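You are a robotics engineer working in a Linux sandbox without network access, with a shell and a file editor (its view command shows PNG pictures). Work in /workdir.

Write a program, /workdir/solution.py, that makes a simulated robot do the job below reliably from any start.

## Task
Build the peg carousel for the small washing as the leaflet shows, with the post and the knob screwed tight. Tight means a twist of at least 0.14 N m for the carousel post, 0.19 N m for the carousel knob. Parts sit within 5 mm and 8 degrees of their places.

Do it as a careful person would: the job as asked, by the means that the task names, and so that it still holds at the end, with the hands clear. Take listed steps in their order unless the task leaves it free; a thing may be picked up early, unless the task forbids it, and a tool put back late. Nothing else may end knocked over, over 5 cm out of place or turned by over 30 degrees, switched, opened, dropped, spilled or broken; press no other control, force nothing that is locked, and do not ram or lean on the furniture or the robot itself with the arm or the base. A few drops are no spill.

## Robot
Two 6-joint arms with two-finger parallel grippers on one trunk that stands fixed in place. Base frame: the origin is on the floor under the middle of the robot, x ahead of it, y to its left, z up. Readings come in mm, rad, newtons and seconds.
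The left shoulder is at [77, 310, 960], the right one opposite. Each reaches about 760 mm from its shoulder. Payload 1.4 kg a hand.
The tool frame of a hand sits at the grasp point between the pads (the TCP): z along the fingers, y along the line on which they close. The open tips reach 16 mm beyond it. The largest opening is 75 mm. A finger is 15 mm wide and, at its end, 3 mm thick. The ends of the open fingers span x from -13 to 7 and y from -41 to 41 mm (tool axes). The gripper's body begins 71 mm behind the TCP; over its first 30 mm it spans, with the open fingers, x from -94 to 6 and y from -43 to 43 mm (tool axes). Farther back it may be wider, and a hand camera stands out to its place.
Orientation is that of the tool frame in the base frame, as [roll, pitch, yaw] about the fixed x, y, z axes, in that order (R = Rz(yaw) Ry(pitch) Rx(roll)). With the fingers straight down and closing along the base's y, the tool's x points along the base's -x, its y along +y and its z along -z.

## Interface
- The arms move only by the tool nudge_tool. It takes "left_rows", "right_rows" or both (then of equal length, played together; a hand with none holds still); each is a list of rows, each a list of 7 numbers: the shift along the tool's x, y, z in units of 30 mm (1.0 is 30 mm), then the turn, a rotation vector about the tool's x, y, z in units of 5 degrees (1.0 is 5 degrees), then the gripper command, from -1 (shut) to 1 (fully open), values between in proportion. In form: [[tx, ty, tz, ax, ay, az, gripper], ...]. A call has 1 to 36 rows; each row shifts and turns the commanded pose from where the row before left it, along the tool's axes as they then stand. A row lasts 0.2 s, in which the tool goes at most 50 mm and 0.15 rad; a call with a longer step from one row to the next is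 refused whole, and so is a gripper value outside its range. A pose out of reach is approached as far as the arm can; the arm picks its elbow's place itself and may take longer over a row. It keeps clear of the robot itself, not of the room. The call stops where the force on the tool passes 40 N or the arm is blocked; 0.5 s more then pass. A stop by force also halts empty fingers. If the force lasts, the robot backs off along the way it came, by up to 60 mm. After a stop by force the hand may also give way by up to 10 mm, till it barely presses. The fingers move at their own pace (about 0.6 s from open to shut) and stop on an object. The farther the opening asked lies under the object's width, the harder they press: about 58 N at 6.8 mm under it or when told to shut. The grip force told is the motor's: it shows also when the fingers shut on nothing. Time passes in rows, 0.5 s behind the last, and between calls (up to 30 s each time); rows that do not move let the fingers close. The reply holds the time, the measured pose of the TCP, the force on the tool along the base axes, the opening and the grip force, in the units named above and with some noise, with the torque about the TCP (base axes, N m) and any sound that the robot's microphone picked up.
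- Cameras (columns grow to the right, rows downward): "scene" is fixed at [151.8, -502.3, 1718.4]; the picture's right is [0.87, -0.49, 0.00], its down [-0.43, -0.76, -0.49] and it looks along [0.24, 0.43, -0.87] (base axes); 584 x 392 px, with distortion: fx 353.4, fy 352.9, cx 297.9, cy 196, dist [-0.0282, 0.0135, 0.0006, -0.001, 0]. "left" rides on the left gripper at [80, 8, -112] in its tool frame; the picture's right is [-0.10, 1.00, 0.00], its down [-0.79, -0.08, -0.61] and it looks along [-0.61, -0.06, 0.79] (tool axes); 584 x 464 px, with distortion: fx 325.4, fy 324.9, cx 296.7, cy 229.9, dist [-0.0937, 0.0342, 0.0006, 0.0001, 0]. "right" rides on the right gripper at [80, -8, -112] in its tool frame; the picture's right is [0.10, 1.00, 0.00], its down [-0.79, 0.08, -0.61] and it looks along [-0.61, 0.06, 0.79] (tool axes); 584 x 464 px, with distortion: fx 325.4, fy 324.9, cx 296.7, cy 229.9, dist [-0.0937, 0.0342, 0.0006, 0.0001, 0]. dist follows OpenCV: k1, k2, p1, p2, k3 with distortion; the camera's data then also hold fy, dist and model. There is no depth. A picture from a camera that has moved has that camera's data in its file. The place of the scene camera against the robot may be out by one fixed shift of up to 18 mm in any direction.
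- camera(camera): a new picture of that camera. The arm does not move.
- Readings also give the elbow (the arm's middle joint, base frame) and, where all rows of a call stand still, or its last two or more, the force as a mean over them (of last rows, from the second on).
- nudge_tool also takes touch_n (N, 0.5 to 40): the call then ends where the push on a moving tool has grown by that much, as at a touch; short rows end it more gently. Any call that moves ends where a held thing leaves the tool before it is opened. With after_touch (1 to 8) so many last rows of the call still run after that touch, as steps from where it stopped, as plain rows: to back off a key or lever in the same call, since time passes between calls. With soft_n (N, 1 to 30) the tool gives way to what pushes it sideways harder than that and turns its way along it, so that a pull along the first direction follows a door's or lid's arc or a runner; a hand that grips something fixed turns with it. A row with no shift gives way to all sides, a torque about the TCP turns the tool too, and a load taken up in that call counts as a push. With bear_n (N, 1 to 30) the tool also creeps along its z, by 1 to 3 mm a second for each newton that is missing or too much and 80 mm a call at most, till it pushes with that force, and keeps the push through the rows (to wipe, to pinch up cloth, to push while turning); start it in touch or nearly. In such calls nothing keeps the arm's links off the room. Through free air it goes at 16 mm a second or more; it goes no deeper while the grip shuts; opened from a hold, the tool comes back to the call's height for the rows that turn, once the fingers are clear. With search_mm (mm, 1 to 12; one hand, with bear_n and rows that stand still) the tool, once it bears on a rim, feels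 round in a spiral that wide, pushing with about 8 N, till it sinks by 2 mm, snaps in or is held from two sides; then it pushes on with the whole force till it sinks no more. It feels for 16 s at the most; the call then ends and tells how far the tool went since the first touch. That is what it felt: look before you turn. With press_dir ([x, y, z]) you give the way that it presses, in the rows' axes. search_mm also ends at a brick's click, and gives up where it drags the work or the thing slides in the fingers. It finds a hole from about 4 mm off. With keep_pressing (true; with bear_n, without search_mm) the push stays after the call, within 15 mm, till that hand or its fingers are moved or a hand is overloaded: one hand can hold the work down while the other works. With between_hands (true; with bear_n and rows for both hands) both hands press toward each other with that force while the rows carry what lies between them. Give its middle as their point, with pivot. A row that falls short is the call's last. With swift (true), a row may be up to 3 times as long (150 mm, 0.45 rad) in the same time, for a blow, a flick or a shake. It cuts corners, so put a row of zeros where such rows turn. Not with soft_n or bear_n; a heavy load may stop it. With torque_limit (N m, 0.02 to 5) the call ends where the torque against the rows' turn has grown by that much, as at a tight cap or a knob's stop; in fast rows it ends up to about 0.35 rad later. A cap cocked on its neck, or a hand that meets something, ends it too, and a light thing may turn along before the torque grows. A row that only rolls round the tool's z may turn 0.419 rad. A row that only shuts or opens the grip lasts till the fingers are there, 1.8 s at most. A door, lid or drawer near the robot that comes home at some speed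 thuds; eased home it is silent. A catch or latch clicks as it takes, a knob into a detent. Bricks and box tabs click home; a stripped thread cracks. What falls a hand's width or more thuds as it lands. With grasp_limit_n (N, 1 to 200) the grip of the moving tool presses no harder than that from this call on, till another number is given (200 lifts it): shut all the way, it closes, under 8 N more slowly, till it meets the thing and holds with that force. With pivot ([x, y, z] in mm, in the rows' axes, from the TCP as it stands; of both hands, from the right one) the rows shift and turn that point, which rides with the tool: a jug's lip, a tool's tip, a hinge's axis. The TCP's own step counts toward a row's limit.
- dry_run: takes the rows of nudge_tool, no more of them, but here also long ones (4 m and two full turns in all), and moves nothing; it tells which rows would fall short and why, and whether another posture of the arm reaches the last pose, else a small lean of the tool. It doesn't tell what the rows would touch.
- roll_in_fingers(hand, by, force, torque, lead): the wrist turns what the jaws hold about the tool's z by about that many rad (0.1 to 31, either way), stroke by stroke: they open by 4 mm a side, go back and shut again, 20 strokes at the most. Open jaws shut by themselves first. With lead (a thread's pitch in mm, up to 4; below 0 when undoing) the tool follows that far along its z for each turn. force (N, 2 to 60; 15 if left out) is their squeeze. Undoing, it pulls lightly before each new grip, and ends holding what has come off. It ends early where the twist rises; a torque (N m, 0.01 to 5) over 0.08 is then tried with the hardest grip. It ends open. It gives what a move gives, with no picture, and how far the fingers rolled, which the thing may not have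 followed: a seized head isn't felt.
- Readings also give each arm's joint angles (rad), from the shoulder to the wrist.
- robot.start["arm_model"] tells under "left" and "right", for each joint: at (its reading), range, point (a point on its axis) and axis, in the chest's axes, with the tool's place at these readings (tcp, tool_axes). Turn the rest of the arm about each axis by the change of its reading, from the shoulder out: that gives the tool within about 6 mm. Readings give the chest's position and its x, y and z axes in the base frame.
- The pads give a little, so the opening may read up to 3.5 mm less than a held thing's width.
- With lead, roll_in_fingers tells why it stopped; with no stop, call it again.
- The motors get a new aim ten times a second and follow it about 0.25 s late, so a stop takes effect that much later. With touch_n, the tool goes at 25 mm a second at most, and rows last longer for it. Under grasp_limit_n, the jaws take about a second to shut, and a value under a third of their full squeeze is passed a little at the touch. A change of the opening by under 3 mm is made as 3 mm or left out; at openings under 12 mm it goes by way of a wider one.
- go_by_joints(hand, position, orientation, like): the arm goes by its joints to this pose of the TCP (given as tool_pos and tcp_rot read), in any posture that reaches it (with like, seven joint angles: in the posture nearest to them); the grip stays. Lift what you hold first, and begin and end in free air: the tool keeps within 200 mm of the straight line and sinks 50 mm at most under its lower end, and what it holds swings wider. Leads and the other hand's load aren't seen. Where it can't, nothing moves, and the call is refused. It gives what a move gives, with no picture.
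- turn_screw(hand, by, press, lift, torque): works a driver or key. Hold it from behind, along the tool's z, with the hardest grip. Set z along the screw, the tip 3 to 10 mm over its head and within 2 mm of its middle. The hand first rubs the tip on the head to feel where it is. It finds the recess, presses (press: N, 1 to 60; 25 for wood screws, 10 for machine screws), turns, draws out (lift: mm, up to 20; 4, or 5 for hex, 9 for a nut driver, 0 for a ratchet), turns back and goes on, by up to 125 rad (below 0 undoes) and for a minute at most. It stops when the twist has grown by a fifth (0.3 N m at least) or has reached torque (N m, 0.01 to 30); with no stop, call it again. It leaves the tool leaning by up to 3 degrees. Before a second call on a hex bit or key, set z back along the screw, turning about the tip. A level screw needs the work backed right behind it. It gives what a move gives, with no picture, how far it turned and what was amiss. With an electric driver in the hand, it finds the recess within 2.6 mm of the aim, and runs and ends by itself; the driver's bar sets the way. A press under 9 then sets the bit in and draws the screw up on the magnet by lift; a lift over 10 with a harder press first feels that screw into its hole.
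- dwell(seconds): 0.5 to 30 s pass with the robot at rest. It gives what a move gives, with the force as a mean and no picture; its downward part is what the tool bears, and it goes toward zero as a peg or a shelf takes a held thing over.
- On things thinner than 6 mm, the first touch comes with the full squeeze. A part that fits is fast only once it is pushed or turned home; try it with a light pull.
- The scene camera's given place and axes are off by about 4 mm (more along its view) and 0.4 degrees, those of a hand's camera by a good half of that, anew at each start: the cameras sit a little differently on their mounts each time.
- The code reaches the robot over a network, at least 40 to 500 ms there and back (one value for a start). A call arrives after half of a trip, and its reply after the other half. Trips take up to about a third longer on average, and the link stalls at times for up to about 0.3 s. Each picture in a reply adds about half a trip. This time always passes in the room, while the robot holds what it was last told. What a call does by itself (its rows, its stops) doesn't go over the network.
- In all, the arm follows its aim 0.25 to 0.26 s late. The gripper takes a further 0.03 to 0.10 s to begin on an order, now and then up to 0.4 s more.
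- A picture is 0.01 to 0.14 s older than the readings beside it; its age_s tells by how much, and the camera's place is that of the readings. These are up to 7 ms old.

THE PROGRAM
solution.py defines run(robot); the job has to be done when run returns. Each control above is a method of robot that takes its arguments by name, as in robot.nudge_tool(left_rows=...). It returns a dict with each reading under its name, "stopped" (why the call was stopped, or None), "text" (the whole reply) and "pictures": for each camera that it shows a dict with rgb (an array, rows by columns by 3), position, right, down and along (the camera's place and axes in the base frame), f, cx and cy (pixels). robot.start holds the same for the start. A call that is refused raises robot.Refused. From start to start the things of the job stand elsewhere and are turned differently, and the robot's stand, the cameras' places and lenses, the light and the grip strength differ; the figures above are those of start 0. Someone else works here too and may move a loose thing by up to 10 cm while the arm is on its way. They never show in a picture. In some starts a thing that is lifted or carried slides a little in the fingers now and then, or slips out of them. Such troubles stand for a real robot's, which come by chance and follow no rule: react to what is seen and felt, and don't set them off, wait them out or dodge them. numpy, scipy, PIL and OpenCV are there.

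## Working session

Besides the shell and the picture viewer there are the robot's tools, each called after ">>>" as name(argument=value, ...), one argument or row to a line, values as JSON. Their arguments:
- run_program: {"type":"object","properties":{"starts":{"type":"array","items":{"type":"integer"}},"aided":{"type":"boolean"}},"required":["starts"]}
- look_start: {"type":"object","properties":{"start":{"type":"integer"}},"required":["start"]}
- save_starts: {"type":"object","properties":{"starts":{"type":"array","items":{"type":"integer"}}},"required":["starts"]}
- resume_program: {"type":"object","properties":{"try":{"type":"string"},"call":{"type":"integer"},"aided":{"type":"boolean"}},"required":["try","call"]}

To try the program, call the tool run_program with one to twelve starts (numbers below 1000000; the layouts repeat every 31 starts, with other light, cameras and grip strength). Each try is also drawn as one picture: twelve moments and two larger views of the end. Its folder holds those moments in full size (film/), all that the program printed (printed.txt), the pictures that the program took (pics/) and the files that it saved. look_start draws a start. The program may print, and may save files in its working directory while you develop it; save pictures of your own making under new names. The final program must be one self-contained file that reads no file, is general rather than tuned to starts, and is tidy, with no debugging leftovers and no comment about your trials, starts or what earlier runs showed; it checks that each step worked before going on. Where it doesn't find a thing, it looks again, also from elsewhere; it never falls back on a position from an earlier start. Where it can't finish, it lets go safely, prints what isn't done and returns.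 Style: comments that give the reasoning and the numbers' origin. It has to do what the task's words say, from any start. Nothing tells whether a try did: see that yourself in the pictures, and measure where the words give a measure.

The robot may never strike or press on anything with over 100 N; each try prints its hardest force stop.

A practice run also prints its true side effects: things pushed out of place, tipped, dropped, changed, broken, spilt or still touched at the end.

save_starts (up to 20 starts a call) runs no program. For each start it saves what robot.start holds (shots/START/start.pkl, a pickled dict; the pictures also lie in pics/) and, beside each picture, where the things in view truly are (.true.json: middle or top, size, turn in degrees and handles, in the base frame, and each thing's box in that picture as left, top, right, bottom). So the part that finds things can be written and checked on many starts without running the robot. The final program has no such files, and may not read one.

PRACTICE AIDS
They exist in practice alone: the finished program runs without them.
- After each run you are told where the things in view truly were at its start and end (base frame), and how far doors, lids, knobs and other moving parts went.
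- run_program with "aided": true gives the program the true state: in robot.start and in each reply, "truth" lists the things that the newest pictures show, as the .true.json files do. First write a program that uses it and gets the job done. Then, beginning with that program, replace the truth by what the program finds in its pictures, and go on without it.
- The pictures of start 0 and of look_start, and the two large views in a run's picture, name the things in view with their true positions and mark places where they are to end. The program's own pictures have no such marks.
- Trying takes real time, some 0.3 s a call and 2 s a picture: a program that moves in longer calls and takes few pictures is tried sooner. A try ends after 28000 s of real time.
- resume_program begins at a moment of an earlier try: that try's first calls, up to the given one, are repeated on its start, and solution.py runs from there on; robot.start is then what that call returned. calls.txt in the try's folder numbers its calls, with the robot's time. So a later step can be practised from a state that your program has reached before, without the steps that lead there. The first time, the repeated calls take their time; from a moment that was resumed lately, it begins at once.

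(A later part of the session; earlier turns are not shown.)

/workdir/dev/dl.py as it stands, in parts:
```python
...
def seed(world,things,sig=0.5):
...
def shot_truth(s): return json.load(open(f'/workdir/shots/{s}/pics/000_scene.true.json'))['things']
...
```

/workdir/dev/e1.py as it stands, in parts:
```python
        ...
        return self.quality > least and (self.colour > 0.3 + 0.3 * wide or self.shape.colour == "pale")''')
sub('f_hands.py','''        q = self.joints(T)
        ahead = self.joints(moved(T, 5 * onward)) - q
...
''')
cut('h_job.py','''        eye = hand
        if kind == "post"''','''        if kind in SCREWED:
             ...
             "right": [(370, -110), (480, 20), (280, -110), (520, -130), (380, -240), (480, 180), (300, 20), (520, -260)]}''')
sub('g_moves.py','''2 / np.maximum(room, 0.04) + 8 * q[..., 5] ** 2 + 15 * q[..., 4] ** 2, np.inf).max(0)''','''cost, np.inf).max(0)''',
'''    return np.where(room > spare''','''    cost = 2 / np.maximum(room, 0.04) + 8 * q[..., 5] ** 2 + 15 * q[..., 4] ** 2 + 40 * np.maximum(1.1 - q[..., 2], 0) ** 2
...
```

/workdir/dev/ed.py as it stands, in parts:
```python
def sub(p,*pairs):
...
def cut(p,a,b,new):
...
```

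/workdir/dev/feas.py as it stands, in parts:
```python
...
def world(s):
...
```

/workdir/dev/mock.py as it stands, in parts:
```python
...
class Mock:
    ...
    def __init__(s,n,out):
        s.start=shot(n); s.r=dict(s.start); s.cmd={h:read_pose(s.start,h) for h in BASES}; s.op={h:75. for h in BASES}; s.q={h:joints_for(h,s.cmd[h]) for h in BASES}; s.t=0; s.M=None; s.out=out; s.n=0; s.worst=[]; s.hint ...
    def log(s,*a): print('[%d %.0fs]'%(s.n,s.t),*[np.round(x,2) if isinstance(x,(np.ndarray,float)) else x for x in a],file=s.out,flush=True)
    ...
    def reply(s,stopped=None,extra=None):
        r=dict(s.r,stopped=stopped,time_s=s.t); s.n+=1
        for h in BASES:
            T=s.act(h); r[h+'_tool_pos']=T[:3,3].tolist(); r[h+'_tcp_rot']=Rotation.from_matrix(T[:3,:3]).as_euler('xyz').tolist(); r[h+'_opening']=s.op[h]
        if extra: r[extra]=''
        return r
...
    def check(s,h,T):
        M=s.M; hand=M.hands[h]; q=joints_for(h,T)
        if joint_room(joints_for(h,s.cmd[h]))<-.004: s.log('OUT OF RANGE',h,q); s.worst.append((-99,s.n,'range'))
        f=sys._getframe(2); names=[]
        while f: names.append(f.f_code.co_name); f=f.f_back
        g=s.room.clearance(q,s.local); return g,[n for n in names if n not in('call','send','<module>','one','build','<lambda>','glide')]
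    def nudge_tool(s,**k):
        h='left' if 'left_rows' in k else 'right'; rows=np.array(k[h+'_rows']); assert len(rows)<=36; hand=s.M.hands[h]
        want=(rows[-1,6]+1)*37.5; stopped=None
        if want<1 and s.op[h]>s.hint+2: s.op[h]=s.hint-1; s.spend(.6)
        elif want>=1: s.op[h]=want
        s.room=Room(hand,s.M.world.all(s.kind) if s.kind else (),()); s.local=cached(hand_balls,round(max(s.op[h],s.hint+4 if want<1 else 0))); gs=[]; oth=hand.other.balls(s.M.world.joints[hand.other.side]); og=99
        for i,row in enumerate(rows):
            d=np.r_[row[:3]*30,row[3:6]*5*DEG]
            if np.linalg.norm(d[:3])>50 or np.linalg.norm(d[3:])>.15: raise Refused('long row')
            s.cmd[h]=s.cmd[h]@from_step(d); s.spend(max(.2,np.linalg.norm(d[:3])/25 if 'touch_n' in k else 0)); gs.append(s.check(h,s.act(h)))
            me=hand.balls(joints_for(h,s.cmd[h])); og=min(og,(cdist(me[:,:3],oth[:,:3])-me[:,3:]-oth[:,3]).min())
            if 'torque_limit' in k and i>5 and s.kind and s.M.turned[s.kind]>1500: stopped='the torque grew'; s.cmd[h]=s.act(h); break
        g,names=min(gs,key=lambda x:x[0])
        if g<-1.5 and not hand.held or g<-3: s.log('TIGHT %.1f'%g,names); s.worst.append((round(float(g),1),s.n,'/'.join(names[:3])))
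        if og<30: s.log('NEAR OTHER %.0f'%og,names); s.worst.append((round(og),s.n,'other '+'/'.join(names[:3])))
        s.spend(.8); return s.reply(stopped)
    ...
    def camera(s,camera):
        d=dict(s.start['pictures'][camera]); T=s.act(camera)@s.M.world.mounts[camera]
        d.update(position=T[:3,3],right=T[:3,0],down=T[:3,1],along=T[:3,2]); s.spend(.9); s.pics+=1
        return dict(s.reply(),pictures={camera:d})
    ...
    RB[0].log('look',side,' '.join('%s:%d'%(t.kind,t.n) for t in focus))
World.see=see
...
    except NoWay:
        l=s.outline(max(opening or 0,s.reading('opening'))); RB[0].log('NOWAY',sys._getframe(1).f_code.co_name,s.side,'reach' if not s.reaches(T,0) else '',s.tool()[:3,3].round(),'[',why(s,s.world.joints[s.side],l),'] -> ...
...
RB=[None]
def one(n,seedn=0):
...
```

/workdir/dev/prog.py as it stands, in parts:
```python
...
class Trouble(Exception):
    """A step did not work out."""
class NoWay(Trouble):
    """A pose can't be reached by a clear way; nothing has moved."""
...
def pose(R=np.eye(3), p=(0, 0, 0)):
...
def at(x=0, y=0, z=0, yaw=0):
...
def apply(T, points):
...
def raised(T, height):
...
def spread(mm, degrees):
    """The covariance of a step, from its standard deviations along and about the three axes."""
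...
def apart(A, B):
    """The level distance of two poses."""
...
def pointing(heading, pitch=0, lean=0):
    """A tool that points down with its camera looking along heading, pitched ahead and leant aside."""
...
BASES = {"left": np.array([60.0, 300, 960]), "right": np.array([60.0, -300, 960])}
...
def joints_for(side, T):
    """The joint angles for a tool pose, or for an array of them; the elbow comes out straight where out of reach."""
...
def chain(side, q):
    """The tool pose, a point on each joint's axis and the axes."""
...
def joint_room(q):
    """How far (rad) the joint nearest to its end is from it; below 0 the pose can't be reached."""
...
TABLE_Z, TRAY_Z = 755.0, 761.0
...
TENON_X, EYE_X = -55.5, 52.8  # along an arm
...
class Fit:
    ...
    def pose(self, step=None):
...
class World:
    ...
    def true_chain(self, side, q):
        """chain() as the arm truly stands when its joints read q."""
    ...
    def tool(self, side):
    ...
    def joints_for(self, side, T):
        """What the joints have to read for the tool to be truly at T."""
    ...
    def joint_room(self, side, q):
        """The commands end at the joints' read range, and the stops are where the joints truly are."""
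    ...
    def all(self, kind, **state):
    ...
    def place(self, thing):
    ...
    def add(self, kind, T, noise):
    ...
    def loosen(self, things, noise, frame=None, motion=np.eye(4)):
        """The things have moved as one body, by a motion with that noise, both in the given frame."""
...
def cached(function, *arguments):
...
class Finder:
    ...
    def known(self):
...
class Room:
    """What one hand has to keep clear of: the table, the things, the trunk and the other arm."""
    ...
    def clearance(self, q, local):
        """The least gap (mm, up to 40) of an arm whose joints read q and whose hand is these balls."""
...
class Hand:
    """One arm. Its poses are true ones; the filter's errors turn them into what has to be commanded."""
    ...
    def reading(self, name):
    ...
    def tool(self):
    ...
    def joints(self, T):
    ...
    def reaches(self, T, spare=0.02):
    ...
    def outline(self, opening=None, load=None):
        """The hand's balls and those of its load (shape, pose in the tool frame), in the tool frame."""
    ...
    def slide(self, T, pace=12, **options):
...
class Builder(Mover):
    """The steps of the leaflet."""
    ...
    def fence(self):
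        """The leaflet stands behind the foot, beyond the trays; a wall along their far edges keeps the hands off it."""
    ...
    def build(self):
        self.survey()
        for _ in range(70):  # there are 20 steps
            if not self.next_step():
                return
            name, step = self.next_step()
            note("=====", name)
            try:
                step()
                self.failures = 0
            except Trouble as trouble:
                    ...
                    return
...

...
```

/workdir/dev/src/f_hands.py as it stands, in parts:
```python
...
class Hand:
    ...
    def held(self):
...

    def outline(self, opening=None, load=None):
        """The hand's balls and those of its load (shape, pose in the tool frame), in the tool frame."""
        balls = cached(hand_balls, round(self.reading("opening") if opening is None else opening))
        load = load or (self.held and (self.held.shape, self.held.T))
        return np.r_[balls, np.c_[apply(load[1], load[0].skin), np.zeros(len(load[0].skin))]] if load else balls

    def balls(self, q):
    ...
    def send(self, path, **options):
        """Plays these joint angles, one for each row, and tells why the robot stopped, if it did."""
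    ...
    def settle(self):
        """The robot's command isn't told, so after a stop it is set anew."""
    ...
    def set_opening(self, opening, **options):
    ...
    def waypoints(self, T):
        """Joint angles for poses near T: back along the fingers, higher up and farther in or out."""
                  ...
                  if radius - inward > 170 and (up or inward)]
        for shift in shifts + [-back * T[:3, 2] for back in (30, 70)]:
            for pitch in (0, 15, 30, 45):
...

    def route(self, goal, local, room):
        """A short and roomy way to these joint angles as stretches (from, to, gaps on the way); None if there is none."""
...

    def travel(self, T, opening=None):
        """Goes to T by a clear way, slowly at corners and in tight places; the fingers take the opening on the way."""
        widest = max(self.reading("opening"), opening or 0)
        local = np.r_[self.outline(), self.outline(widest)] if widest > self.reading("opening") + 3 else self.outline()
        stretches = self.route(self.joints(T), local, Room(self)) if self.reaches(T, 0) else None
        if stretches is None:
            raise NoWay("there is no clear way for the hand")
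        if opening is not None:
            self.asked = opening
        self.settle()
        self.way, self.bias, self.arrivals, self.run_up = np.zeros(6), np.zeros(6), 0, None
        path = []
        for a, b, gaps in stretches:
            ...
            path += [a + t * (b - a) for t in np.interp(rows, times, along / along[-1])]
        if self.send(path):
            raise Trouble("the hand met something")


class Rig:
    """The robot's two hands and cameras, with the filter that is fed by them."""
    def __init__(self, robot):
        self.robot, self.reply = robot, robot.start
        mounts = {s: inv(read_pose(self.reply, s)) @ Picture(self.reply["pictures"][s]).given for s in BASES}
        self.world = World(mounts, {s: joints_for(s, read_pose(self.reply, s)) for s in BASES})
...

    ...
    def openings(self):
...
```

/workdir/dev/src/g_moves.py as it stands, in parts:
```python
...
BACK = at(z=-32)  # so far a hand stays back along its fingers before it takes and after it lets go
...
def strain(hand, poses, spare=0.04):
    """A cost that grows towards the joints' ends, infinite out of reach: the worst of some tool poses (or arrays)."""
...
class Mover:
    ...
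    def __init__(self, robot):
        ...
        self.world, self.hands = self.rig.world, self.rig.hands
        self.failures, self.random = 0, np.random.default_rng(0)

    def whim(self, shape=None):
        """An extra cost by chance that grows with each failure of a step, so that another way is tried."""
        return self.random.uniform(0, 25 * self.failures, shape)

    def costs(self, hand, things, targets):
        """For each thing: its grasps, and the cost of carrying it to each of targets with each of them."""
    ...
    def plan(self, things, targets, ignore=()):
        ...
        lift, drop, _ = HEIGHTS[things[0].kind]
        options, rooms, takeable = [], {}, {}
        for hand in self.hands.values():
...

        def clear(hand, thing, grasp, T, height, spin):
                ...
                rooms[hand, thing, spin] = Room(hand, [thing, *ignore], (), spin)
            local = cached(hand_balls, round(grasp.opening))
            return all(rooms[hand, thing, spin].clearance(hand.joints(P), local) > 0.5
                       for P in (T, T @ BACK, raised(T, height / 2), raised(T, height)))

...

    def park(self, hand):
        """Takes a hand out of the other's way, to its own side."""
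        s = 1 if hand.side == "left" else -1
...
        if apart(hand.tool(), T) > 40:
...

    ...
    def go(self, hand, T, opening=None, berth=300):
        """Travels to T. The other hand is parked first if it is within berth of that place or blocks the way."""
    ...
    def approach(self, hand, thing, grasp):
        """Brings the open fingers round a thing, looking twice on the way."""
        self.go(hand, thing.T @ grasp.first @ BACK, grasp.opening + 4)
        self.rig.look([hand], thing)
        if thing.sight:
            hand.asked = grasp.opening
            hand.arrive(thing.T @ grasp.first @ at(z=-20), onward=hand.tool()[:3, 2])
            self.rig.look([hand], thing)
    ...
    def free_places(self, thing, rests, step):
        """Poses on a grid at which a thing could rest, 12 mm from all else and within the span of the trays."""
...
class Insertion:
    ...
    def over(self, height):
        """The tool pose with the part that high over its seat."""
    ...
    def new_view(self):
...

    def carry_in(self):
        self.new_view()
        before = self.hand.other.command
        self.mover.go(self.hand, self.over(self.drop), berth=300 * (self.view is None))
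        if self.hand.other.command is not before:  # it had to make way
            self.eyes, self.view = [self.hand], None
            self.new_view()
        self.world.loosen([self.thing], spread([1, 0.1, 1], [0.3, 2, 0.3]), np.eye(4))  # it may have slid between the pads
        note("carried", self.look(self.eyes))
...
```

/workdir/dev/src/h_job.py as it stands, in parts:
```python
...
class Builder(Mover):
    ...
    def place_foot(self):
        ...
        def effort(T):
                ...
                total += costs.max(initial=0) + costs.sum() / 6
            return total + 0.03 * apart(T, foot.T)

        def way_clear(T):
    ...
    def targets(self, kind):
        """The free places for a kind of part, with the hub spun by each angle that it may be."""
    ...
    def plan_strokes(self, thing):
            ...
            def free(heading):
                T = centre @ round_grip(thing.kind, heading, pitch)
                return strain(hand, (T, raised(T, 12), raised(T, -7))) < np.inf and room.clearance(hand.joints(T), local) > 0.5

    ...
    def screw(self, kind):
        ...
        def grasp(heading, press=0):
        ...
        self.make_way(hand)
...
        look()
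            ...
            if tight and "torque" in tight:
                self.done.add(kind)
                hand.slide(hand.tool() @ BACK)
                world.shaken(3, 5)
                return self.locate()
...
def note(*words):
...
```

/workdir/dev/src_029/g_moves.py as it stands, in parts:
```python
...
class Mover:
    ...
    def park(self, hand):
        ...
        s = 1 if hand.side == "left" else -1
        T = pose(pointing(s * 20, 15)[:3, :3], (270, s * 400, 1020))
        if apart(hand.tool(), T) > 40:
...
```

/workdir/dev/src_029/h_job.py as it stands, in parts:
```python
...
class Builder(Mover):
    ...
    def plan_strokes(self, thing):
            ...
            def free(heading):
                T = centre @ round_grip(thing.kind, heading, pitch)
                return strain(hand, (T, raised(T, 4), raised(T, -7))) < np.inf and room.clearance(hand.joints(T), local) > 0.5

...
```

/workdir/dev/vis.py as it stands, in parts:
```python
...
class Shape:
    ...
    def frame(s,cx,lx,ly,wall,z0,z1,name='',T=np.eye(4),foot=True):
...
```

```bash
cd /workdir/dev; set -e; python3 - <<'EOF'
from ed import *
s=open('mock.py').read()
# friction as backlash, and reasons for refused ways
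s=s.replace("s.op={h:75. for h in BASES};","s.op={h:75. for h in BASES}; s.q={h:joints_for(h,s.cmd[h]) for h in BASES};")
s=s.replace("""            r[h+'_tool_pos']=s.cmd[h][:3,3].tolist(); r[h+'_tcp_rot']=Rotation.from_matrix(s.cmd[h][:3,:3])""","""            T=s.act(h); r[h+'_tool_pos']=T[:3,3].tolist(); r[h+'_tcp_rot']=Rotation.from_matrix(T[:3,:3])""")
s=s.replace("    def check(s,h,T):","""    def act(s,h):
        q=joints_for(h,s.cmd[h]); s.q[h]=np.clip(s.q[h],q-Hand.LAG,q+Hand.LAG); return chain(h,s.q[h])[0]
    def check(s,h,T):""")
s=s.replace("gs.append(s.check(h,s.cmd[h]))","gs.append(s.check(h,s.act(h)))").replace("T=s.cmd[camera]@","T=s.act(camera)@")
s=s.replace("q=joints_for(h,T)\n        if joint_room(q)<-.004","q=joints_for(h,T)\n        if joint_room(joints_for(h,s.cmd[h]))<-.004")
s=s.replace("stopped='the torque grew'; break","stopped='the torque grew'; s.cmd[h]=s.act(h); break")
s=s.replace("World.see=see\n","""World.see=see
def why(hand,q,local):
    W=hand.world; r=Room(hand); out={}; B=r.bodies; O=r.other
    r.bodies=[]; out['other']=r.clearance(q,local); r.other=O[:len(Room.TRUNK)]; out['trunk/table']=r.clearance(q,local)
    for t,b in zip([t for t in W.things if t.holder!=hand.side],B):
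        r.bodies=[b]; k=t.kind+'*'*t.fitted; out[k]=min(out.get(k,99),r.clearance(q,local))
    return ' '.join('%s %.0f'%kv for kv in sorted(out.items(),key=lambda kv:kv[1])[:2])
_tr=Hand.travel
def travel(s,T,opening=None):
    try: _tr(s,T,opening)
    except NoWay:
        l=s.outline(max(opening or 0,s.reading('opening'))); RB[0].log('NOWAY',sys._getframe(1).f_code.co_name,s.side,'reach' if not s.reaches(T,0) else '',s.tool()[:3,3].round(),'[',why(s,s.world.joints[s.side],l),'] ->',T[:3,3].round(),'[',why(s,s.joints(T),l),']'); raise
Hand.travel=travel
""")
open('mock.py','w').write(s)
sub('h_job.py','''return strain(hand, (T, raised(T, 4), raised(T, -7)))''','''return strain(hand, (T, raised(T, 12), raised(T, -7)))''',
'hand.travel(raised(grasp(middle), 22), 75)','hand.travel(raised(grasp(middle), 12), 75)')
sub('g_moves.py','T = pose(pointing(s * 20, 15)[:3, :3], (270, s * 400, 1020))','T = pose(pointing(s * 35, 15)[:3, :3], (260, s * 480, 1020))')
EOF
python3 build.py; (python3 mock.py 0 2 4 6 8 & python3 mock.py 1 3 5 7 9; wait) 2>&1 | cut -c1-420 | head -20; grep -h NOWAY /tmp/mock/?.txt | cut -c1-170 | head -50
```

```text
0 1415s robot 64s cpu 235 pics [('fitting the peg: there is no clear way for the hand', 3)] {}
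1 1495s robot 104s cpu 255 pics [('fitting the hub: there is no clear way for the hand', 6), ('fitting the peg: no peg is to be found where a hand can take', 2)] {}
2 1413s robot 62s cpu 239 pics [('fitting the peg: there is no clear way for the hand', 2), ('fitting the peg: no peg is to be found where a hand can take', 1)] {'travel/travel/go': (1, (-12.7, 640)), 'slide/take/fetch': (1, (-3.9, 677))}
3 1307s robot 61s cpu 213 pics [('fitting the peg: there is no clear way for the hand', 10), ('Not done: fitting the peg and all after it.', 1)] {}
4 1484s robot 78s cpu 248 pics [('fitting the peg: no peg is to be found where a hand can take', 4), ('fitting the peg: there is no clear way for the hand', 2)] {}
5 1356s robot 77s cpu 229 pics [('tightening the post: there is no clear way for the hand', 1), ('fitting the peg: there is no clear way for the hand', 7), ('fitting the peg: no peg is to be found where a hand can take', 5), ('Not done: fitting the peg and all after it.', 1)] {}
6 1433s robot 68s cpu 241 pics [('fitting the hub: there is no clear way for the hand', 4), ('fitting the peg: there is no clear way for the hand', 2), ('fitting the peg: no peg is to be found where a hand can take', 6)] {'slide/recover': (1, (-3.1, 631))}
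7 1492s robot 64s cpu 257 pics [('fitting the peg: there is no clear way for the hand', 3), ('fitting the peg: no peg is to be found where a hand can take', 7)] {}
8 421s robot 39s cpu 44 pics [('fitting the hub: there is no clear way for the hand', 8), ('Not done: fitting the hub and all after it.', 1)] {}
9 427s robot 38s cpu 44 pics [('fitting the hub: there is no clear way for the hand', 8), ('Not done: fitting the hub and all after it.', 1)] {}
[148 347s] NOWAY take_view left  [379.  69. 987.] [ post* 30 other 40 ] -> [ 322.  101. 1044.] [ other 40 trunk/table 40 ]
[148 347s] NOWAY take_view left  [379.  69. 987.] [ post* 30 other 40 ] -> [ 295.  120. 1001.] [ other 40 trunk/table 40 ]
[148 347s] NOWAY take_view left  [379.  69. 987.] [ post* 30 other 40 ] -> [ 300.  116. 1029.] [ other 40 trunk/table 40 ]
[148 347s] NOWAY take_view left  [379.  69. 987.] [ post* 30 other 40 ] -> [ 312.  108. 1017.] [ other 40 trunk/table 40 ]
[148 347s] NOWAY take_view left  [379.  69. 987.] [ post* 30 other 40 ] -> [ 345.   84. 1053.] [ other 40 trunk/table 40 ]
[161 381s] NOWAY go left  [ 373. -231.  831.] [ other 11 peg tray 21 ] -> [ 378.   71. 1046.] [ post* 19 other 40 ]
[636 1236s] NOWAY go left  [ 263.  480. 1020.] [ other 40 trunk/table 40 ] -> [330. -78. 850.] [ peg* -3 arm* 4 ]
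[683 1329s] NOWAY go right  [ 262. -484. 1023.] [ other 40 trunk/table 40 ] -> [321. -80. 839.] [ peg* -5 other 2 ]
[686 1339s] NOWAY go right  [ 262. -484. 1023.] [ other 40 trunk/table 40 ] -> [321. -80. 839.] [ peg* -5 other 2 ]
[148 347s] NOWAY take_view left  [370.  66. 987.] [ post* 30 other 40 ] -> [ 313.  100. 1043.] [ other 40 trunk/table 40 ]
[148 347s] NOWAY take_view left  [370.  66. 987.] [ post* 30 other 40 ] -> [ 286.  120. 1001.] [ other 40 trunk/table 40 ]
[148 347s] NOWAY take_view left  [370.  66. 987.] [ post* 30 other 40 ] -> [ 292.  116. 1029.] [ other 40 trunk/table 40 ]
[148 347s] NOWAY take_view left  [370.  66. 987.] [ post* 30 other 40 ] -> [ 304.  107. 1017.] [ other 40 trunk/table 40 ]
[148 347s] NOWAY take_view left  [370.  66. 987.] [ post* 30 other 40 ] -> [271. 131. 981.] [ other 40 trunk/table 40 ]
[159 369s] NOWAY take_view left  [370.  66. 987.] [ post* 30 other 40 ] -> [ 286.  164. 1123.] [ other 40 trunk/table 40 ]
[159 369s] NOWAY take_view left  [370.  66. 987.] [ post* 30 other 40 ] -> [ 240.  155. 1043.] [ other 19 trunk/table 19 ]
[159 369s] NOWAY take_view left  [370.  66. 987.] [ post* 30 other 40 ] -> [ 268.  186. 1043.] [ other 40 trunk/table 40 ]
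[159 369s] NOWAY take_view left  [370.  66. 987.] [ post* 30 other 40 ] -> [ 221.  117. 1043.] [ other 40 trunk/table 40 ]
[159 369s] NOWAY take_view left  [370.  66. 987.] [ post* 30 other 40 ] -> [ 303.  210. 1043.] [ other 40 trunk/table 40 ]
[159 369s] NOWAY park left  [370.  66. 987.] [ post* 30 other 40 ] -> [ 260.  480. 1020.] [ other 40 trunk/table 40 ]
[160 373s] NOWAY park left  [370.  66. 987.] [ post* 30 other 40 ] -> [ 260.  480. 1020.] [ other 40 trunk/table 40 ]
[161 374s] NOWAY take_view left  [370.  66. 987.] [ post* 30 other 40 ] -> [ 292.  116. 1029.] [ other 40 trunk/table 40 ]
[161 374s] NOWAY take_view left  [370.  66. 987.] [ post* 30 other 40 ] -> [ 304.  107. 1017.] [ other 40 trunk/table 40 ]
[161 374s] NOWAY take_view left  [370.  66. 987.] [ post* 30 other 40 ] -> [271. 131. 981.] [ other 40 trunk/table 40 ]
[161 374s] NOWAY take_view left  [370.  66. 987.] [ post* 30 other 40 ] -> [ 286.  120. 1001.] [ other 40 trunk/table 40 ]
[161 374s] NOWAY take_view left  [370.  66. 987.] [ post* 30 other 40 ] -> [ 273.  130. 1010.] [ other 40 trunk/table 40 ]
[161 374s] NOWAY take_view left  [370.  66. 987.] [ post* 30 other 40 ] -> [ 306.   83. 1043.] [ other 40 trunk/table 40 ]
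[161 374s] NOWAY take_view left  [370.  66. 987.] [ post* 30 other 40 ] -> [ 272.   42. 1001.] [ other 40 trunk/table 40 ]
[161 374s] NOWAY take_view left  [370.  66. 987.] [ post* 30 other 40 ] -> [ 295.   87. 1017.] [ other 40 trunk/table 40 ]
[161 374s] NOWAY take_view left  [370.  66. 987.] [ post* 30 other 40 ] -> [ 270.   69. 1001.] [ other 40 trunk/table 40 ]
[161 374s] NOWAY take_view left  [370.  66. 987.] [ post* 30 other 40 ] -> [ 292.   66. 1017.] [ other 40 trunk/table 40 ]
[161 374s] NOWAY take_view left  [370.  66. 987.] [ post* 30 other 40 ] -> [ 334.  136. 1017.] [ other 40 trunk/table 40 ]
[161 374s] NOWAY take_view left  [370.  66. 987.] [ post* 30 other 40 ] -> [ 339.  126. 1043.] [ other 40 trunk/table 40 ]
[161 374s] NOWAY take_view left  [370.  66. 987.] [ post* 30 other 40 ] -> [ 356.  133. 1043.] [ other 40 trunk/table 40 ]
[161 374s] NOWAY take_view left  [370.  66. 987.] [ post* 30 other 40 ] -> [ 351.  166. 1001.] [ other 40 trunk/table 40 ]
[161 374s] NOWAY take_view left  [370.  66. 987.] [ post* 30 other 40 ] -> [ 328.  150. 1029.] [ other 40 trunk/table 40 ]
[173 395s] NOWAY go left  [370.  66. 987.] [ post* 15 other 40 ] -> [ 314. -202.  831.] [ hub 18 peg 38 ]
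[173 395s] NOWAY take_view left  [370.  66. 987.] [ post* 30 other 40 ] -> [ 313.  100. 1043.] [ other 40 trunk/table 40 ]
[173 395s] NOWAY take_view left  [370.  66. 987.] [ post* 30 other 40 ] -> [ 273.  130. 1010.] [ other 40 trunk/table 40 ]
[173 395s] NOWAY take_view left  [370.  66. 987.] [ post* 30 other 40 ] -> [ 306.   83. 1043.] [ other 40 trunk/table 40 ]
[173 395s] NOWAY take_view left  [370.  66. 987.] [ post* 30 other 40 ] -> [ 292.  116. 1029.] [ other 40 trunk/table 40 ]
[173 395s] NOWAY take_view left  [370.  66. 987.] [ post* 30 other 40 ] -> [271. 131. 981.] [ other 40 trunk/table 40 ]
[176 407s] NOWAY go left  [370.  66. 987.] [ post* 15 other 40 ] -> [ 322. -204.  835.] [ hub 18 other 40 ]
[176 407s] NOWAY take_view left  [370.  66. 987.] [ post* 30 other 40 ] -> [ 313.  100. 1043.] [ other 40 trunk/table 40 ]
[176 407s] NOWAY take_view left  [370.  66. 987.] [ post* 30 other 40 ] -> [ 281.   93. 1029.] [ other 40 trunk/table 40 ]
[176 407s] NOWAY take_view left  [370.  66. 987.] [ post* 30 other 40 ] -> [ 273.  130. 1010.] [ other 40 trunk/table 40 ]
[176 407s] NOWAY take_view left  [370.  66. 987.] [ post* 30 other 40 ] -> [259. 140. 959.] [ other 32 trunk/table 32 ]
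[176 407s] NOWAY take_view left  [370.  66. 987.] [ post* 30 other 40 ] -> [ 342.   92. 1053.] [ other 40 trunk/table 40 ]
[179 420s] NOWAY go left  [370.  66. 987.] [ post* 15 other 40 ] -> [ 314. -202.  831.] [ hub 18 peg 38 ]
[179 420s] NOWAY take_view left  [370.  66. 987.] [ post* 30 other 40 ] -> [ 292.  116. 1029.] [ other 40 trunk/table 40 ]
```

```bash
cd /workdir/dev; set -e; python3 - <<'EOF'
from ed import *
cut('f_hands.py','    def route(self, goal','    def travel(self',"""    def route(self, goal, room, scatter):
        \"\"\"A short and roomy way to these joint angles as stretches (from, to, gaps on the way); None if there is none.

        It leads over the waypoints of both ends and so many poses that are scattered round them by chance.
        \"\"\"
        local, ends = self.outline(), np.array([self.world.joints[self.side], goal])
        end_gaps = np.array([room.clearance(q, local) for q in ends])
        nodes = [*ends]
        for end, gap in zip(ends, end_gaps):
            nodes += [q for q in self.waypoints(self.world.true_chain(self.side, end)[0]) if room.clearance(q, local) > 12]
            near = (end + self.rig.random.normal(size=6) * size / self.LEVERS for size in np.tile((12, 25, 50, 90), 5 * scatter))
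            nodes += itertools.islice((q for q in near if self.world.joint_room(self.side, q) > 0.02
                                       and room.clearance(q, local) > min(gap + 5, 14)), scatter)
        lengths = cdist(np.array(nodes) * self.LEVERS, np.array(nodes) * self.LEVERS) + 40  # a corner costs time
        cost, stretches = lengths + 80, {}  # a stretch that has been checked is preferred

        def toll(a, b):
            \"\"\"12 mm cover the arm's lag and swing, and 28 mm the map's errors too; the ends may be tighter.\"\"\"
            way = np.linspace(a, b, int(np.linalg.norm((b - a) * self.LEVERS) / 14) + 3)
            far = cdist(way * self.LEVERS, ends * self.LEVERS)
            gaps = np.zeros(len(way))
            for i in np.argsort(-(np.arange(len(way)) * 0.618 % 1)):  # in scattered order, to meet an obstacle early
                gaps[i] = room.clearance(way[i], local)
                if gaps[i] < min(12, *(end_gaps - 1 + 0.1 * far[i])):
                    return np.inf, None
            wanted = np.minimum(28, (end_gaps + 0.35 * far).min(1))
            return 0.6 * np.sum(np.maximum(wanted - gaps, 0) ** 2), (a, b, gaps)

        while len(stretches) < 2500:
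            length, before = dijkstra(cost, indices=1, return_predecessors=True)
            if np.isinf(length[0]):
                break
            path = [0]
            while path[-1] != 1:
                path.append(before[path[-1]])
            edges = list(itertools.pairwise(path))
            for edge in edges:
                if edge not in stretches:
                    extra, stretches[edge] = toll(*(nodes[i] for i in edge))
                    cost[edge] = cost[edge[::-1]] = lengths[edge] + extra
                    if extra > 80:
                        break
            else:
                return [stretches[edge] for edge in edges]
        return None

""")
cut('f_hands.py','    def travel(self','        self.way, self.bias, self.arrivals, self.run_up = np.zeros(6), np.zeros(6), 0, None\n        path = []',"""    def travel(self, T, opening=None):
        \"\"\"Goes to T by a clear way, slowly at corners and in tight places, with the narrower of both openings.\"\"\"
        goal, room = self.joints(T), Room(self)
        if not self.reaches(T, 0) or room.clearance(goal, self.outline(opening)) < -3:
            raise NoWay("there is no room for the hand")
        self.settle()
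        if opening is not None and opening < self.asked - 3:
            self.set_opening(opening)
        stretches = self.route(goal, room, 0) or self.route(goal, room, 40)
        if stretches is None:
            raise NoWay("there is no clear way for the hand")
""")
sub('f_hands.py','''        if self.send(path):
            raise Trouble("the hand met something")
''','''        if self.send(path):
            raise Trouble("the hand met something")
        if opening is not None and opening > self.asked:
            self.set_opening(opening)
''','''        self.robot, self.reply = robot, robot.start
''','''        self.robot, self.reply, self.random = robot, robot.start, np.random.default_rng(0)
''','''    def outline(self, opening=None, load=None):
        """The hand's balls and those of its load (shape, pose in the tool frame), in the tool frame."""
        balls = cached(hand_balls, round(self.reading("opening") if opening is None else opening))
        load = load or (self.held and (self.held.shape, self.held.T))
        return np.r_[balls, np.c_[apply(load[1], load[0].skin), np.zeros(len(load[0].skin))]] if load else balls
''','''    def outline(self, opening=None):
        """The hand's balls and those of its load, in the tool frame."""
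        balls, load = cached(hand_balls, round(self.reading("opening") if opening is None else opening)), self.held
        return np.r_[balls, np.c_[apply(load.T, load.shape.skin), np.zeros(len(load.shape.skin))]] if load else balls
''','''shifts + [-back * T[:3, 2] for back in (30, 70)]''','''shifts + [T[:3, :3] @ v for v in ((0, 0, -30), (0, 0, -70), (50, 0, -10), (-50, 0, -10))]''')
sub('g_moves.py','self.failures, self.random = 0, np.random.default_rng(0)','self.failures = 0','self.random.uniform','self.rig.random.uniform',
'local = cached(hand_balls, round(grasp.opening))\n            return all(rooms','local = cached(hand_balls, round(grasp.opening))\n            return all(rooms',
'self.go(hand, thing.T @ grasp.first @ BACK, grasp.opening + 4)','self.go(hand, thing.T @ grasp.first @ BACK, grasp.opening)','            hand.asked = grasp.opening\n','')
EOF
grep -n "outline(" src/*.py | grep -v "def " | cut -c1-140; cat > t10.py <<'EOF'
import mock; from mock import *
# effort against the foot's y
for n in (0,3,5,8,13,20):
    rb=RB[0]=Mock(n,open('/dev/null','w')); M=rb.M=Builder(rb); W=M.world; seed(W,shot_truth(n)); M.fence(); W.charted=TABLE_Z; foot=W.one('foot')
    def parts(T):
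        out={}
        for kind, z in (("dish", 20), ("post", 30), ("hub", 174), ("disc", 212), ("knob", 232), ("arm", 178), ("peg", 162)):
            o = {"arm": 31 - TENON_X, "peg": 31 - TENON_X + EYE_X}.get(kind, 0)
            seats = [T @ at(z=z, yaw=yaw) @ at(o) for yaw in range(0, 360, 20)]
            c = np.min([[c.min() for _, _, c in M.costs(hand, W.all(kind), seats)] for hand in M.hands.values()],0)
            out[kind]=int(min(c.max(),999))
        return out
    P=[T for T in M.free_places(foot,[at()],20) if T[2,3]==TABLE_Z]
    print(n,'pegs',[p.T[:2,3].round().astype(int).tolist() for p in W.all('peg')],'post',W.one('post').T[:2,3].round())
    for y in sorted({round(T[1,3]) for T in P})[:12:2]:
        r=[(sum(parts(T).values()),T,parts(T)) for T in P if round(T[1,3])==y and 300<T[0,3]<480]
        if r: s,T,d=min(r,key=lambda x:x[0]); print('   ',T[:2,3].round(),s,list(d.values()),'peg dist %.0f arm dist %.0f'%(min(apart(T,p.T) for p in W.all('peg')),min(apart(T,p.T) for p in W.all('arm'))))
EOF
python3 build.py; python3 t10.py
```

```text
src/f_hands.py:91:        local = self.outline()
src/f_hands.py:202:        local, ends = self.outline(), np.array([self.world.joints[self.side], goal])
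src/f_hands.py:246:        if not self.reaches(T, 0) or room.clearance(goal, self.outline(opening)) < -3:
src/g_moves.py:217:        local = hand.outline(75)
src/h_job.py:417:            if Room(hand, (), ()).clearance(world.joints[hand.side], hand.outline()) < 4:
0 pegs [[356, -72], [354, -134], [418, -75], [416, -137], [480, -77], [467, -166]] post [ 589. -260.]
    [383.  89.] 307 [14, 45, 47, 40, 39, 82, 40] peg dist 163 arm dist 335
    [383. 129.] 319 [16, 46, 47, 46, 39, 82, 43] peg dist 202 arm dist 295
    [383. 169.] 339 [17, 49, 48, 57, 39, 81, 48] peg dist 242 arm dist 256
    [383. 209.] 354 [20, 56, 48, 60, 39, 82, 49] peg dist 282 arm dist 216
3 pegs [[375, -84], [368, -146], [437, -92], [429, -153], [498, -99], [491, -161]] post [ 592. -292.]
    [463.  33.] 292 [15, 45, 50, 45, 38, 65, 34] peg dist 128 arm dist 362
    [383.  73.] 286 [14, 45, 47, 37, 37, 75, 31] peg dist 157 arm dist 322
    [383. 113.] 306 [16, 45, 50, 46, 37, 79, 33] peg dist 197 arm dist 283
    [383. 153.] 322 [16, 47, 54, 51, 37, 80, 37] peg dist 237 arm dist 243
5 pegs [[316, -97], [319, -159], [378, -94], [381, -156], [440, -90], [443, -152]] post [ 566. -264.]
    [350.  32.] 232 [12, 37, 39, 31, 30, 53, 30] peg dist 130 arm dist 337
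    [350.  72.] 245 [13, 38, 41, 36, 29, 57, 31] peg dist 169 arm dist 297
    [350. 112.] 268 [13, 38, 50, 40, 29, 65, 33] peg dist 208 arm dist 257
    [390. 152.] 289 [15, 46, 50, 52, 29, 59, 38] peg dist 247 arm dist 220
8 pegs [[350, 108], [348, 46], [412, 106], [410, 44], [474, 105], [477, 12]] post [585. -77.]
    [379. 233.] 327 [14, 60, 29, 36, 52, 104, 32] peg dist 129 arm dist 352
    [379. 273.] 333 [14, 67, 29, 36, 52, 103, 32] peg dist 168 arm dist 312
    [399. 313.] 333 [14, 68, 29, 36, 51, 102, 33] peg dist 208 arm dist 272
    [419. 353.] 337 [14, 68, 30, 36, 52, 103, 34] peg dist 247 arm dist 232
13 pegs [[349, 15], [347, -47], [411, 13], [409, -49], [473, 11], [471, -51]] post [ 583. -173.]
    [377. 176.] 324 [19, 51, 37, 46, 45, 90, 36] peg dist 163 arm dist 323
    [377. 216.] 328 [19, 56, 36, 46, 45, 90, 36] peg dist 203 arm dist 283
    [377. 256.] 340 [19, 65, 36, 46, 46, 91, 37] peg dist 242 arm dist 243
20 pegs [[294, -24], [295, -86], [356, -23], [357, -85], [418, -23], [419, -85]] post [ 535. -203.]
    [330. 108.] 228 [13, 37, 36, 38, 34, 39, 31] peg dist 134 arm dist 390
    [330. 148.] 242 [13, 41, 36, 46, 34, 39, 33] peg dist 173 arm dist 350
    [330. 188.] 249 [15, 46, 37, 46, 34, 39, 32] peg dist 213 arm dist 310
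    [330. 228.] 260 [17, 55, 37, 46, 34, 39, 32] peg dist 252 arm dist 271
    [330. 268.] 269 [16, 63, 37, 46, 35, 40, 32] peg dist 292 arm dist 231
```

```bash
cd /workdir/dev; set -e; python3 - <<'EOF'
from ed import *
sub('h_job.py','''            return total + 0.03 * apart(T, foot.T)
''','''            # The carousel is 150 mm in radius, and beside it the hand needs 85 mm to get down to the last parts.
            nearest = min((apart(T, t.T) for t in world.all("peg") + world.all("arm")), default=235)
            return total + max(235 - nearest, 0) + 0.03 * apart(T, foot.T)
''')
cut('g_moves.py','        options, rooms, takeable = [], {}, {}','    def park(','''        options, rooms, known = [], {}, {}
        for hand in self.hands.values():
            for thing, ways, costs in self.costs(hand, things, [target.T for target in targets]):
                costs = costs + [[target.cost] for target in targets] + self.whim(costs.shape)
                options += [(costs[k, g], hand, thing, ways[g], targets[k]) for k, g in np.argwhere(costs < np.inf)]

        def clear(hand, grasp, place):
            """Whether the hand has room at a thing or a target."""
            if (hand, grasp, place) not in known:
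                taking = isinstance(place, Thing)
                T, height = (place.T @ grasp.first, lift) if taking else (raised(place.T, 3) @ grasp.T, drop)
                if (hand, place) not in rooms:
                    rooms[hand, place] = Room(hand, [*ignore, *([place] if taking else things)], (), 0 if taking else place.spin)
                local = cached(hand_balls, round(grasp.opening))
                known[hand, grasp, place] = all(rooms[hand, place].clearance(hand.joints(P), local) > 0.5
                                                for P in (T, T @ BACK, raised(T, height / 2), raised(T, height)))
            return known[hand, grasp, place]

        for cost, hand, thing, grasp, target in sorted(options, key=lambda o: o[0]):
            if clear(hand, grasp, thing) and clear(hand, grasp, target):
                note("plan", cost, hand.side, thing.kind, "grasp", grasp.cost, "spin", target.spin, len(known))
                return hand, thing, grasp, target
            if len(known) > 4000:  # each check takes some ms
                break
        return None

''')
EOF
python3 build.py; (python3 mock.py 0 2 4 6 8 & python3 mock.py 1 3 5 7 9; wait) 2>&1 | cut -c1-420 | head -20; grep -h "NOWAY" /tmp/mock/?.txt | cut -c1-170 | head -20;  grep -h "view None" /tmp/mock/?.txt | wc -l; grep -h "plan .* peg" /tmp/mock/[0-3].txt
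```

```text
0 1279s robot 50s cpu 213 pics [] {}
1 1317s robot 57s cpu 220 pics [] {}
2 1323s robot 40s cpu 223 pics [("fitting the post: the post or its place can't be made out", 1)] {}
3 1439s robot 63s cpu 235 pics [] {}
4 1301s robot 55s cpu 217 pics [] {}
5 1269s robot 44s cpu 213 pics [] {}
6 1287s robot 51s cpu 212 pics [] {}
7 1338s robot 46s cpu 220 pics [] {'set_opening/let_go/mount': (1, (-2.6, 697))}
8 1326s robot 54s cpu 214 pics [("fitting the post: the post or its place can't be made out", 1), ('fitting the hub: there is no clear way for the hand', 1)] {}
9 1268s robot 42s cpu 210 pics [("fitting the post: the post or its place can't be made out", 1)] {}
[152 345s] NOWAY take_view left  [383. 147. 987.] [ post* 31 other 40 ] -> [ 317.  169. 1044.] [ other 40 trunk/table 40 ]
[623 1186s] NOWAY go left  [ 263.  483. 1020.] [ other 40 trunk/table 40 ] -> [ 410. -111.  850.] [ other -92 peg* 27 ]
[27 42s] NOWAY take_view right  [ 258. -479. 1020.] [ other 40 trunk/table 40 ] -> [279.  38. 835.] [ other 20 trunk/table 20 ]
[153 354s] NOWAY take_view left  [374. 164. 988.] [ post* 30 other 40 ] -> [ 306.  185. 1043.] [ other 40 trunk/table 40 ]
[153 354s] NOWAY take_view left  [374. 164. 988.] [ post* 30 other 40 ] -> [ 276.  198. 1001.] [ other 40 trunk/table 40 ]
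[412 759s] NOWAY go left  [398. 307. 998.] [ arm* 27 other 34 ] -> [441. -96. 810.] [ other -91 peg 19 ]
[151 344s] NOWAY take_view left  [380. 152. 988.] [ post* 30 other 40 ] -> [ 317.  173. 1044.] [ other 40 trunk/table 40 ]
[151 344s] NOWAY take_view left  [380. 152. 988.] [ post* 30 other 40 ] -> [ 287.  187. 1002.] [ other 40 trunk/table 40 ]
[165 375s] NOWAY go left  [ 377. -244.  830.] [ peg tray 21 other 31 ] -> [ 376.  154. 1045.] [ post* 19 other 40 ]
[400 735s] NOWAY go left  [ 174.  154. 1034.] [ other 22 trunk/table 22 ] -> [567. 392. 811.] [ leaflet 10 knob 20 ]
[150 336s] NOWAY take_view left  [346. 265. 987.] [ post* 30 other 40 ] -> [ 277.  266. 1044.] [ other 40 trunk/table 40 ]
[150 336s] NOWAY take_view left  [346. 265. 987.] [ post* 30 other 40 ] -> [ 244.  270. 1001.] [ other 23 trunk/table 23 ]
[150 336s] NOWAY take_view left  [346. 265. 987.] [ post* 30 other 40 ] -> [ 265.  267. 1017.] [ other 40 trunk/table 40 ]
[375 695s] NOWAY go left  [ 341.  361. 1001.] [ arm* 29 other 40 ] -> [ 445. -127.  810.] [ other -89 peg 19 ]
[152 350s] NOWAY take_view left  [388. 216. 987.] [ post* 30 other 40 ] -> [ 318.  226. 1043.] [ other 40 trunk/table 40 ]
[45 68s] NOWAY go left  [328. 415. 828.] [ dish* 23 foot 36 ] -> [559. -62. 952.] [ other -13 post 12 ]
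[155 357s] NOWAY take_view left  [379. 353. 987.] [ post* 30 other 40 ] -> [ 311.  334. 1044.] [ other 40 trunk/table 40 ]
[155 357s] NOWAY take_view left  [379. 353. 987.] [ post* 30 other 40 ] -> [ 279.  328. 1001.] [ other 40 trunk/table 40 ]
[155 357s] NOWAY take_view left  [379. 353. 987.] [ post* 30 other 40 ] -> [ 300.  332. 1018.] [ other 40 trunk/table 40 ]
[155 357s] NOWAY take_view left  [379. 353. 987.] [ post* 30 other 40 ] -> [ 285.  329. 1029.] [ other 25 trunk/table 25 ]
65
[510 1001s] plan 30.49 left peg grasp 20 spin 0 2
[537 1042s] plan 35.6 left peg grasp 20 spin 0 3
[567 1092s] plan 41.89 left peg grasp 30 spin 0 2
[594 1139s] plan 49.11 right peg grasp 40 spin 0 2
[623 1186s] plan 54.23 left peg grasp 40 spin 0 2
[652 1235s] plan 55.98 left peg grasp 30 spin 0 2
[530 1052s] plan 32.7 left peg grasp 20 spin 0 2
[557 1092s] plan 34.17 left peg grasp 20 spin 0 2
[587 1140s] plan 34.53 left peg grasp 20 spin 0 2
[613 1180s] plan 36.36 right peg grasp 30 spin 0 2
[645 1224s] plan 50.86 left peg grasp 40 spin 0 2
[674 1272s] plan 69.17 left peg grasp 40 spin 0 2
[550 1070s] plan 29.85 left peg grasp 20 spin 0 2
[577 1110s] plan 37.25 left peg grasp 20 spin 0 2
[607 1155s] plan 41.37 left peg grasp 20 spin 0 2
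[634 1198s] plan 44.1 left peg grasp 30 spin 0 2
[660 1238s] plan 60.15 left peg grasp 50 spin 0 4
[686 1277s] plan 101.89 left peg grasp 40 spin 0 14
[583 1168s] plan 32.98 left peg grasp 20 spin 0 2
[610 1208s] plan 36.1 right peg grasp 30 spin 0 2
[642 1252s] plan 41.36 left peg grasp 30 spin 0 2
[675 1305s] plan 43.01 left peg grasp 30 spin 0 2
[701 1345s] plan 61.68 left peg grasp 40 spin 0 3
[728 1388s] plan 87.31 left peg grasp 50 spin 0 2
```

```bash
cd /workdir/dev; for i in 0 1 2 3 4 5 6 7 8 9; do grep "\] plan\|\] view" /tmp/mock/$i.txt | awk '/plan/{k=substr($5,1,1) $6} /view/{printf "%s%s ", k, ($4=="None"?"!!":"")} END{print ""}'; done
```

```text
rdish rpost rpost lhub!! larm larm larm larm larm larm rdisc lknob lpeg!! lpeg lpeg!! rpeg!! lpeg!! lpeg!! 
ldish rpost rpost lhub!! larm larm larm larm larm larm rdisc lknob lpeg!! lpeg lpeg!! rpeg lpeg!! lpeg!! 
ldish!! lpost!! lpost lpost lhub!! larm larm larm larm larm larm ldisc!! lknob lpeg!! lpeg lpeg!! lpeg!! lpeg!! lpeg!! 
rdish rpost rpost lhub lhub larm rarm larm larm larm larm rdisc lknob lpeg!! rpeg lpeg lpeg!! lpeg!! lpeg!! 
rdish!! rpost rpost rhub larm larm larm larm larm larm rdisc lknob rpeg rpeg!! rpeg!! lpeg rpeg lpeg!! lpeg!! 
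rdish!! rpost rpost lhub!! larm larm larm larm larm larm rdisc lknob lpeg lpeg!! rpeg lpeg lpeg!! lpeg!! 
ldish rpost rpost lhub!! larm larm larm larm larm larm ldisc!! lknob lpeg lpeg!! lpeg!! lpeg!! lpeg!! lpeg 
ldish rpost rpost lhub!! larm larm larm larm larm larm rdisc lknob lpeg!! lpeg!! lpeg!! lpeg lpeg!! lpeg!! 
ldish lpost!! lpost lpost lhub!! larm larm larm!! larm!! larm larm larm ldisc!! lknob lpeg!! lpeg lpeg!! lpeg!! lpeg!! lpeg!! 
ldish!! lpost!! lpost lpost lhub!! larm larm larm larm larm larm ldisc!! lknob lpeg!! lpeg lpeg!! lpeg!! lpeg!! lpeg!! 
```

```bash
cd /workdir/dev; set -e; python3 - <<'EOF'
from ed import *
cut('g_moves.py','    def carry_in(self):','        self.world.loosen([self.thing], spread([1, 0.1, 1]','''    def carry_in(self):
        self.mover.go(self.hand, self.over(self.drop), berth=0)
        self.new_view()
        if self.view is None:
            self.mover.park(self.hand.other)
''')
sub('h_job.py','''                self.done.add(kind)
                hand.slide(hand.tool() @ BACK)''','''                self.done.add(kind)
                hand.set_opening(75)
                hand.slide(hand.tool() @ BACK)''')
EOF
python3 build.py; (python3 mock.py 0 2 4 6 8 & python3 mock.py 1 3 5 7 9; wait) 2>&1 | cut -c1-420 | head -20; grep -h "NOWAY" /tmp/mock/?.txt | cut -c1-170 | head -20; cat > vw.sh <<'EOF'
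for i in $*; do grep "\] plan\|\] view" /tmp/mock/$i.txt | awk '/plan/{k=substr($5,1,1) $6} /view/{printf "%s%s ", k, ($4=="None"?"!!":"")} END{print ""}'; done
EOF
sh vw.sh 0 1 2 3 4 5 6 7 8 9
```

```text
1 1395s robot 50s cpu 235 pics [] {}
0 1358s robot 51s cpu 228 pics [] {}
2 1398s robot 44s cpu 241 pics [] {}
3 1487s robot 54s cpu 247 pics [] {}
5 1333s robot 45s cpu 225 pics [] {}
4 1369s robot 57s cpu 223 pics [] {}
7 1423s robot 48s cpu 238 pics [] {'set_opening/let_go/mount': (1, (-2.6, 727))}
6 1343s robot 48s cpu 230 pics [] {}
9 1370s robot 50s cpu 231 pics [] {}
8 1368s robot 50s cpu 228 pics [] {}
[26 39s] NOWAY go right  [ 518. -167.  817.] [ post 9 peg 19 ] -> [388.  81. 830.] [ other -65 foot 19 ]
[227 466s] NOWAY go left  [399. 442. 832.] [ arm tray 34 arm 34 ] -> [ 310.  141. 1005.] [ other -27 hub* 12 ]
[258 518s] NOWAY go left  [443. 450. 832.] [ arm 34 arm tray 35 ] -> [ 353.   85. 1005.] [ other -55 hub* 12 ]
[393 735s] NOWAY go right  [ 481. -243.  802.] [ peg tray 19 other 24 ] -> [ 378.  140. 1023.] [ other -79 post* 15 ]
[426 787s] NOWAY go left  [621. 456. 806.] [ arm tray 18 leaflet 24 ] -> [ 377.  147. 1029.] [ other -89 post* 24 ]
[642 1238s] NOWAY go left  [ 263.  483. 1020.] [ other 40 trunk/table 40 ] -> [ 410. -111.  850.] [ other -92 peg* 27 ]
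[270 535s] NOWAY go left  [304. 454. 832.] [ arm tray 33 arm 35 ] -> [ 363.  236. 1005.] [ other -42 hub* 12 ]
[302 593s] NOWAY go left  [348. 453. 832.] [ arm* 10 arm tray 32 ] -> [ 316.  120. 1006.] [ other -78 hub* 12 ]
[407 768s] NOWAY go right  [ 437. -235.  802.] [ peg tray 21 other 26 ] -> [ 369.  157. 1021.] [ other -89 post* 15 ]
[440 823s] NOWAY go left  [570. 436. 806.] [ arm tray 18 leaflet 20 ] -> [ 370.  165. 1030.] [ other -75 post* 24 ]
[225 452s] NOWAY go left  [525. 529. 832.] [ arm 28 arm tray 35 ] -> [ 421.  241. 1004.] [ other -47 hub* 12 ]
[416 774s] NOWAY go left  [398. 307. 998.] [ arm* 27 other 34 ] -> [441. -96. 810.] [ other -91 peg 19 ]
[26 40s] NOWAY go right  [ 528. -191.  817.] [ post 10 peg tray 21 ] -> [392.  86. 831.] [ other -52 foot 19 ]
[295 589s] NOWAY go left  [442. 408. 832.] [ arm* 25 arm 34 ] -> [ 321.  113. 1005.] [ other -54 hub* 12 ]
[454 863s] NOWAY go right  [ 487. -264.  802.] [ peg tray 19 other 24 ] -> [ 377.  145. 1022.] [ other -87 post* 15 ]
[487 915s] NOWAY go left  [619. 388. 806.] [ arm tray 18 leaflet 21 ] -> [ 379.  152. 1029.] [ other -83 post* 24 ]
[711 1366s] NOWAY go left  [ 230.  207. 1003.] [ peg* 21 other 22 ] -> [ 418. -128.  850.] [ other -83 peg* 14 ]
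[163 376s] NOWAY go right  [ 316. -275.  832.] [ other 22 trunk/table 22 ] -> [ 326.  109. 1046.] [ other -70 post* 19 ]
[196 437s] NOWAY go left  [311. 407. 832.] [ arm tray 34 arm 34 ] -> [ 294.  175. 1004.] [ other -81 hub* 12 ]
[228 494s] NOWAY go left  [355. 407. 832.] [ arm 34 arm tray 35 ] -> [ 255.  114. 1004.] [ other -31 hub* 12 ]
rdish rpost rpost lhub larm larm larm larm larm larm rdisc lknob lpeg lpeg lpeg rpeg!! lpeg lpeg 
ldish rpost rpost lhub larm larm larm larm larm larm rdisc lknob lpeg lpeg lpeg rpeg lpeg lpeg 
ldish lpost lpost lhub larm larm larm larm larm larm ldisc lknob lpeg lpeg lpeg lpeg lpeg lpeg!! 
rdish rpost rpost lhub larm rarm larm larm larm larm rdisc lknob lpeg rpeg lpeg lpeg lpeg lpeg 
rdish!! rpost rpost rhub larm larm larm larm larm larm rdisc lknob rpeg rpeg!! lpeg rpeg lpeg lpeg 
rdish!! rpost rpost lhub larm larm larm larm larm larm rdisc lknob lpeg lpeg rpeg lpeg lpeg lpeg 
ldish rpost rpost lhub larm larm larm larm larm larm ldisc lknob lpeg lpeg lpeg lpeg lpeg lpeg 
ldish rpost rpost lhub larm larm larm larm larm larm rdisc lknob lpeg lpeg lpeg lpeg lpeg lpeg 
ldish lpost lpost lhub larm larm larm!! larm larm larm ldisc lknob lpeg lpeg lpeg lpeg!! lpeg lpeg 
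ldish lpost lpost lhub larm larm larm larm larm larm ldisc lknob lpeg lpeg lpeg lpeg lpeg lpeg 
```

```bash
cd /workdir/dev; cp -r src src_032; (nice -n 19 python3 mock.py $(seq 10 30) > /tmp/mock_all.txt 2>&1 &) ; cat /workdir/solution.py
```

```text
import sys; sys.path.insert(0,'/workdir/dev')
from hz import *
def run(robot): full(robot)
```

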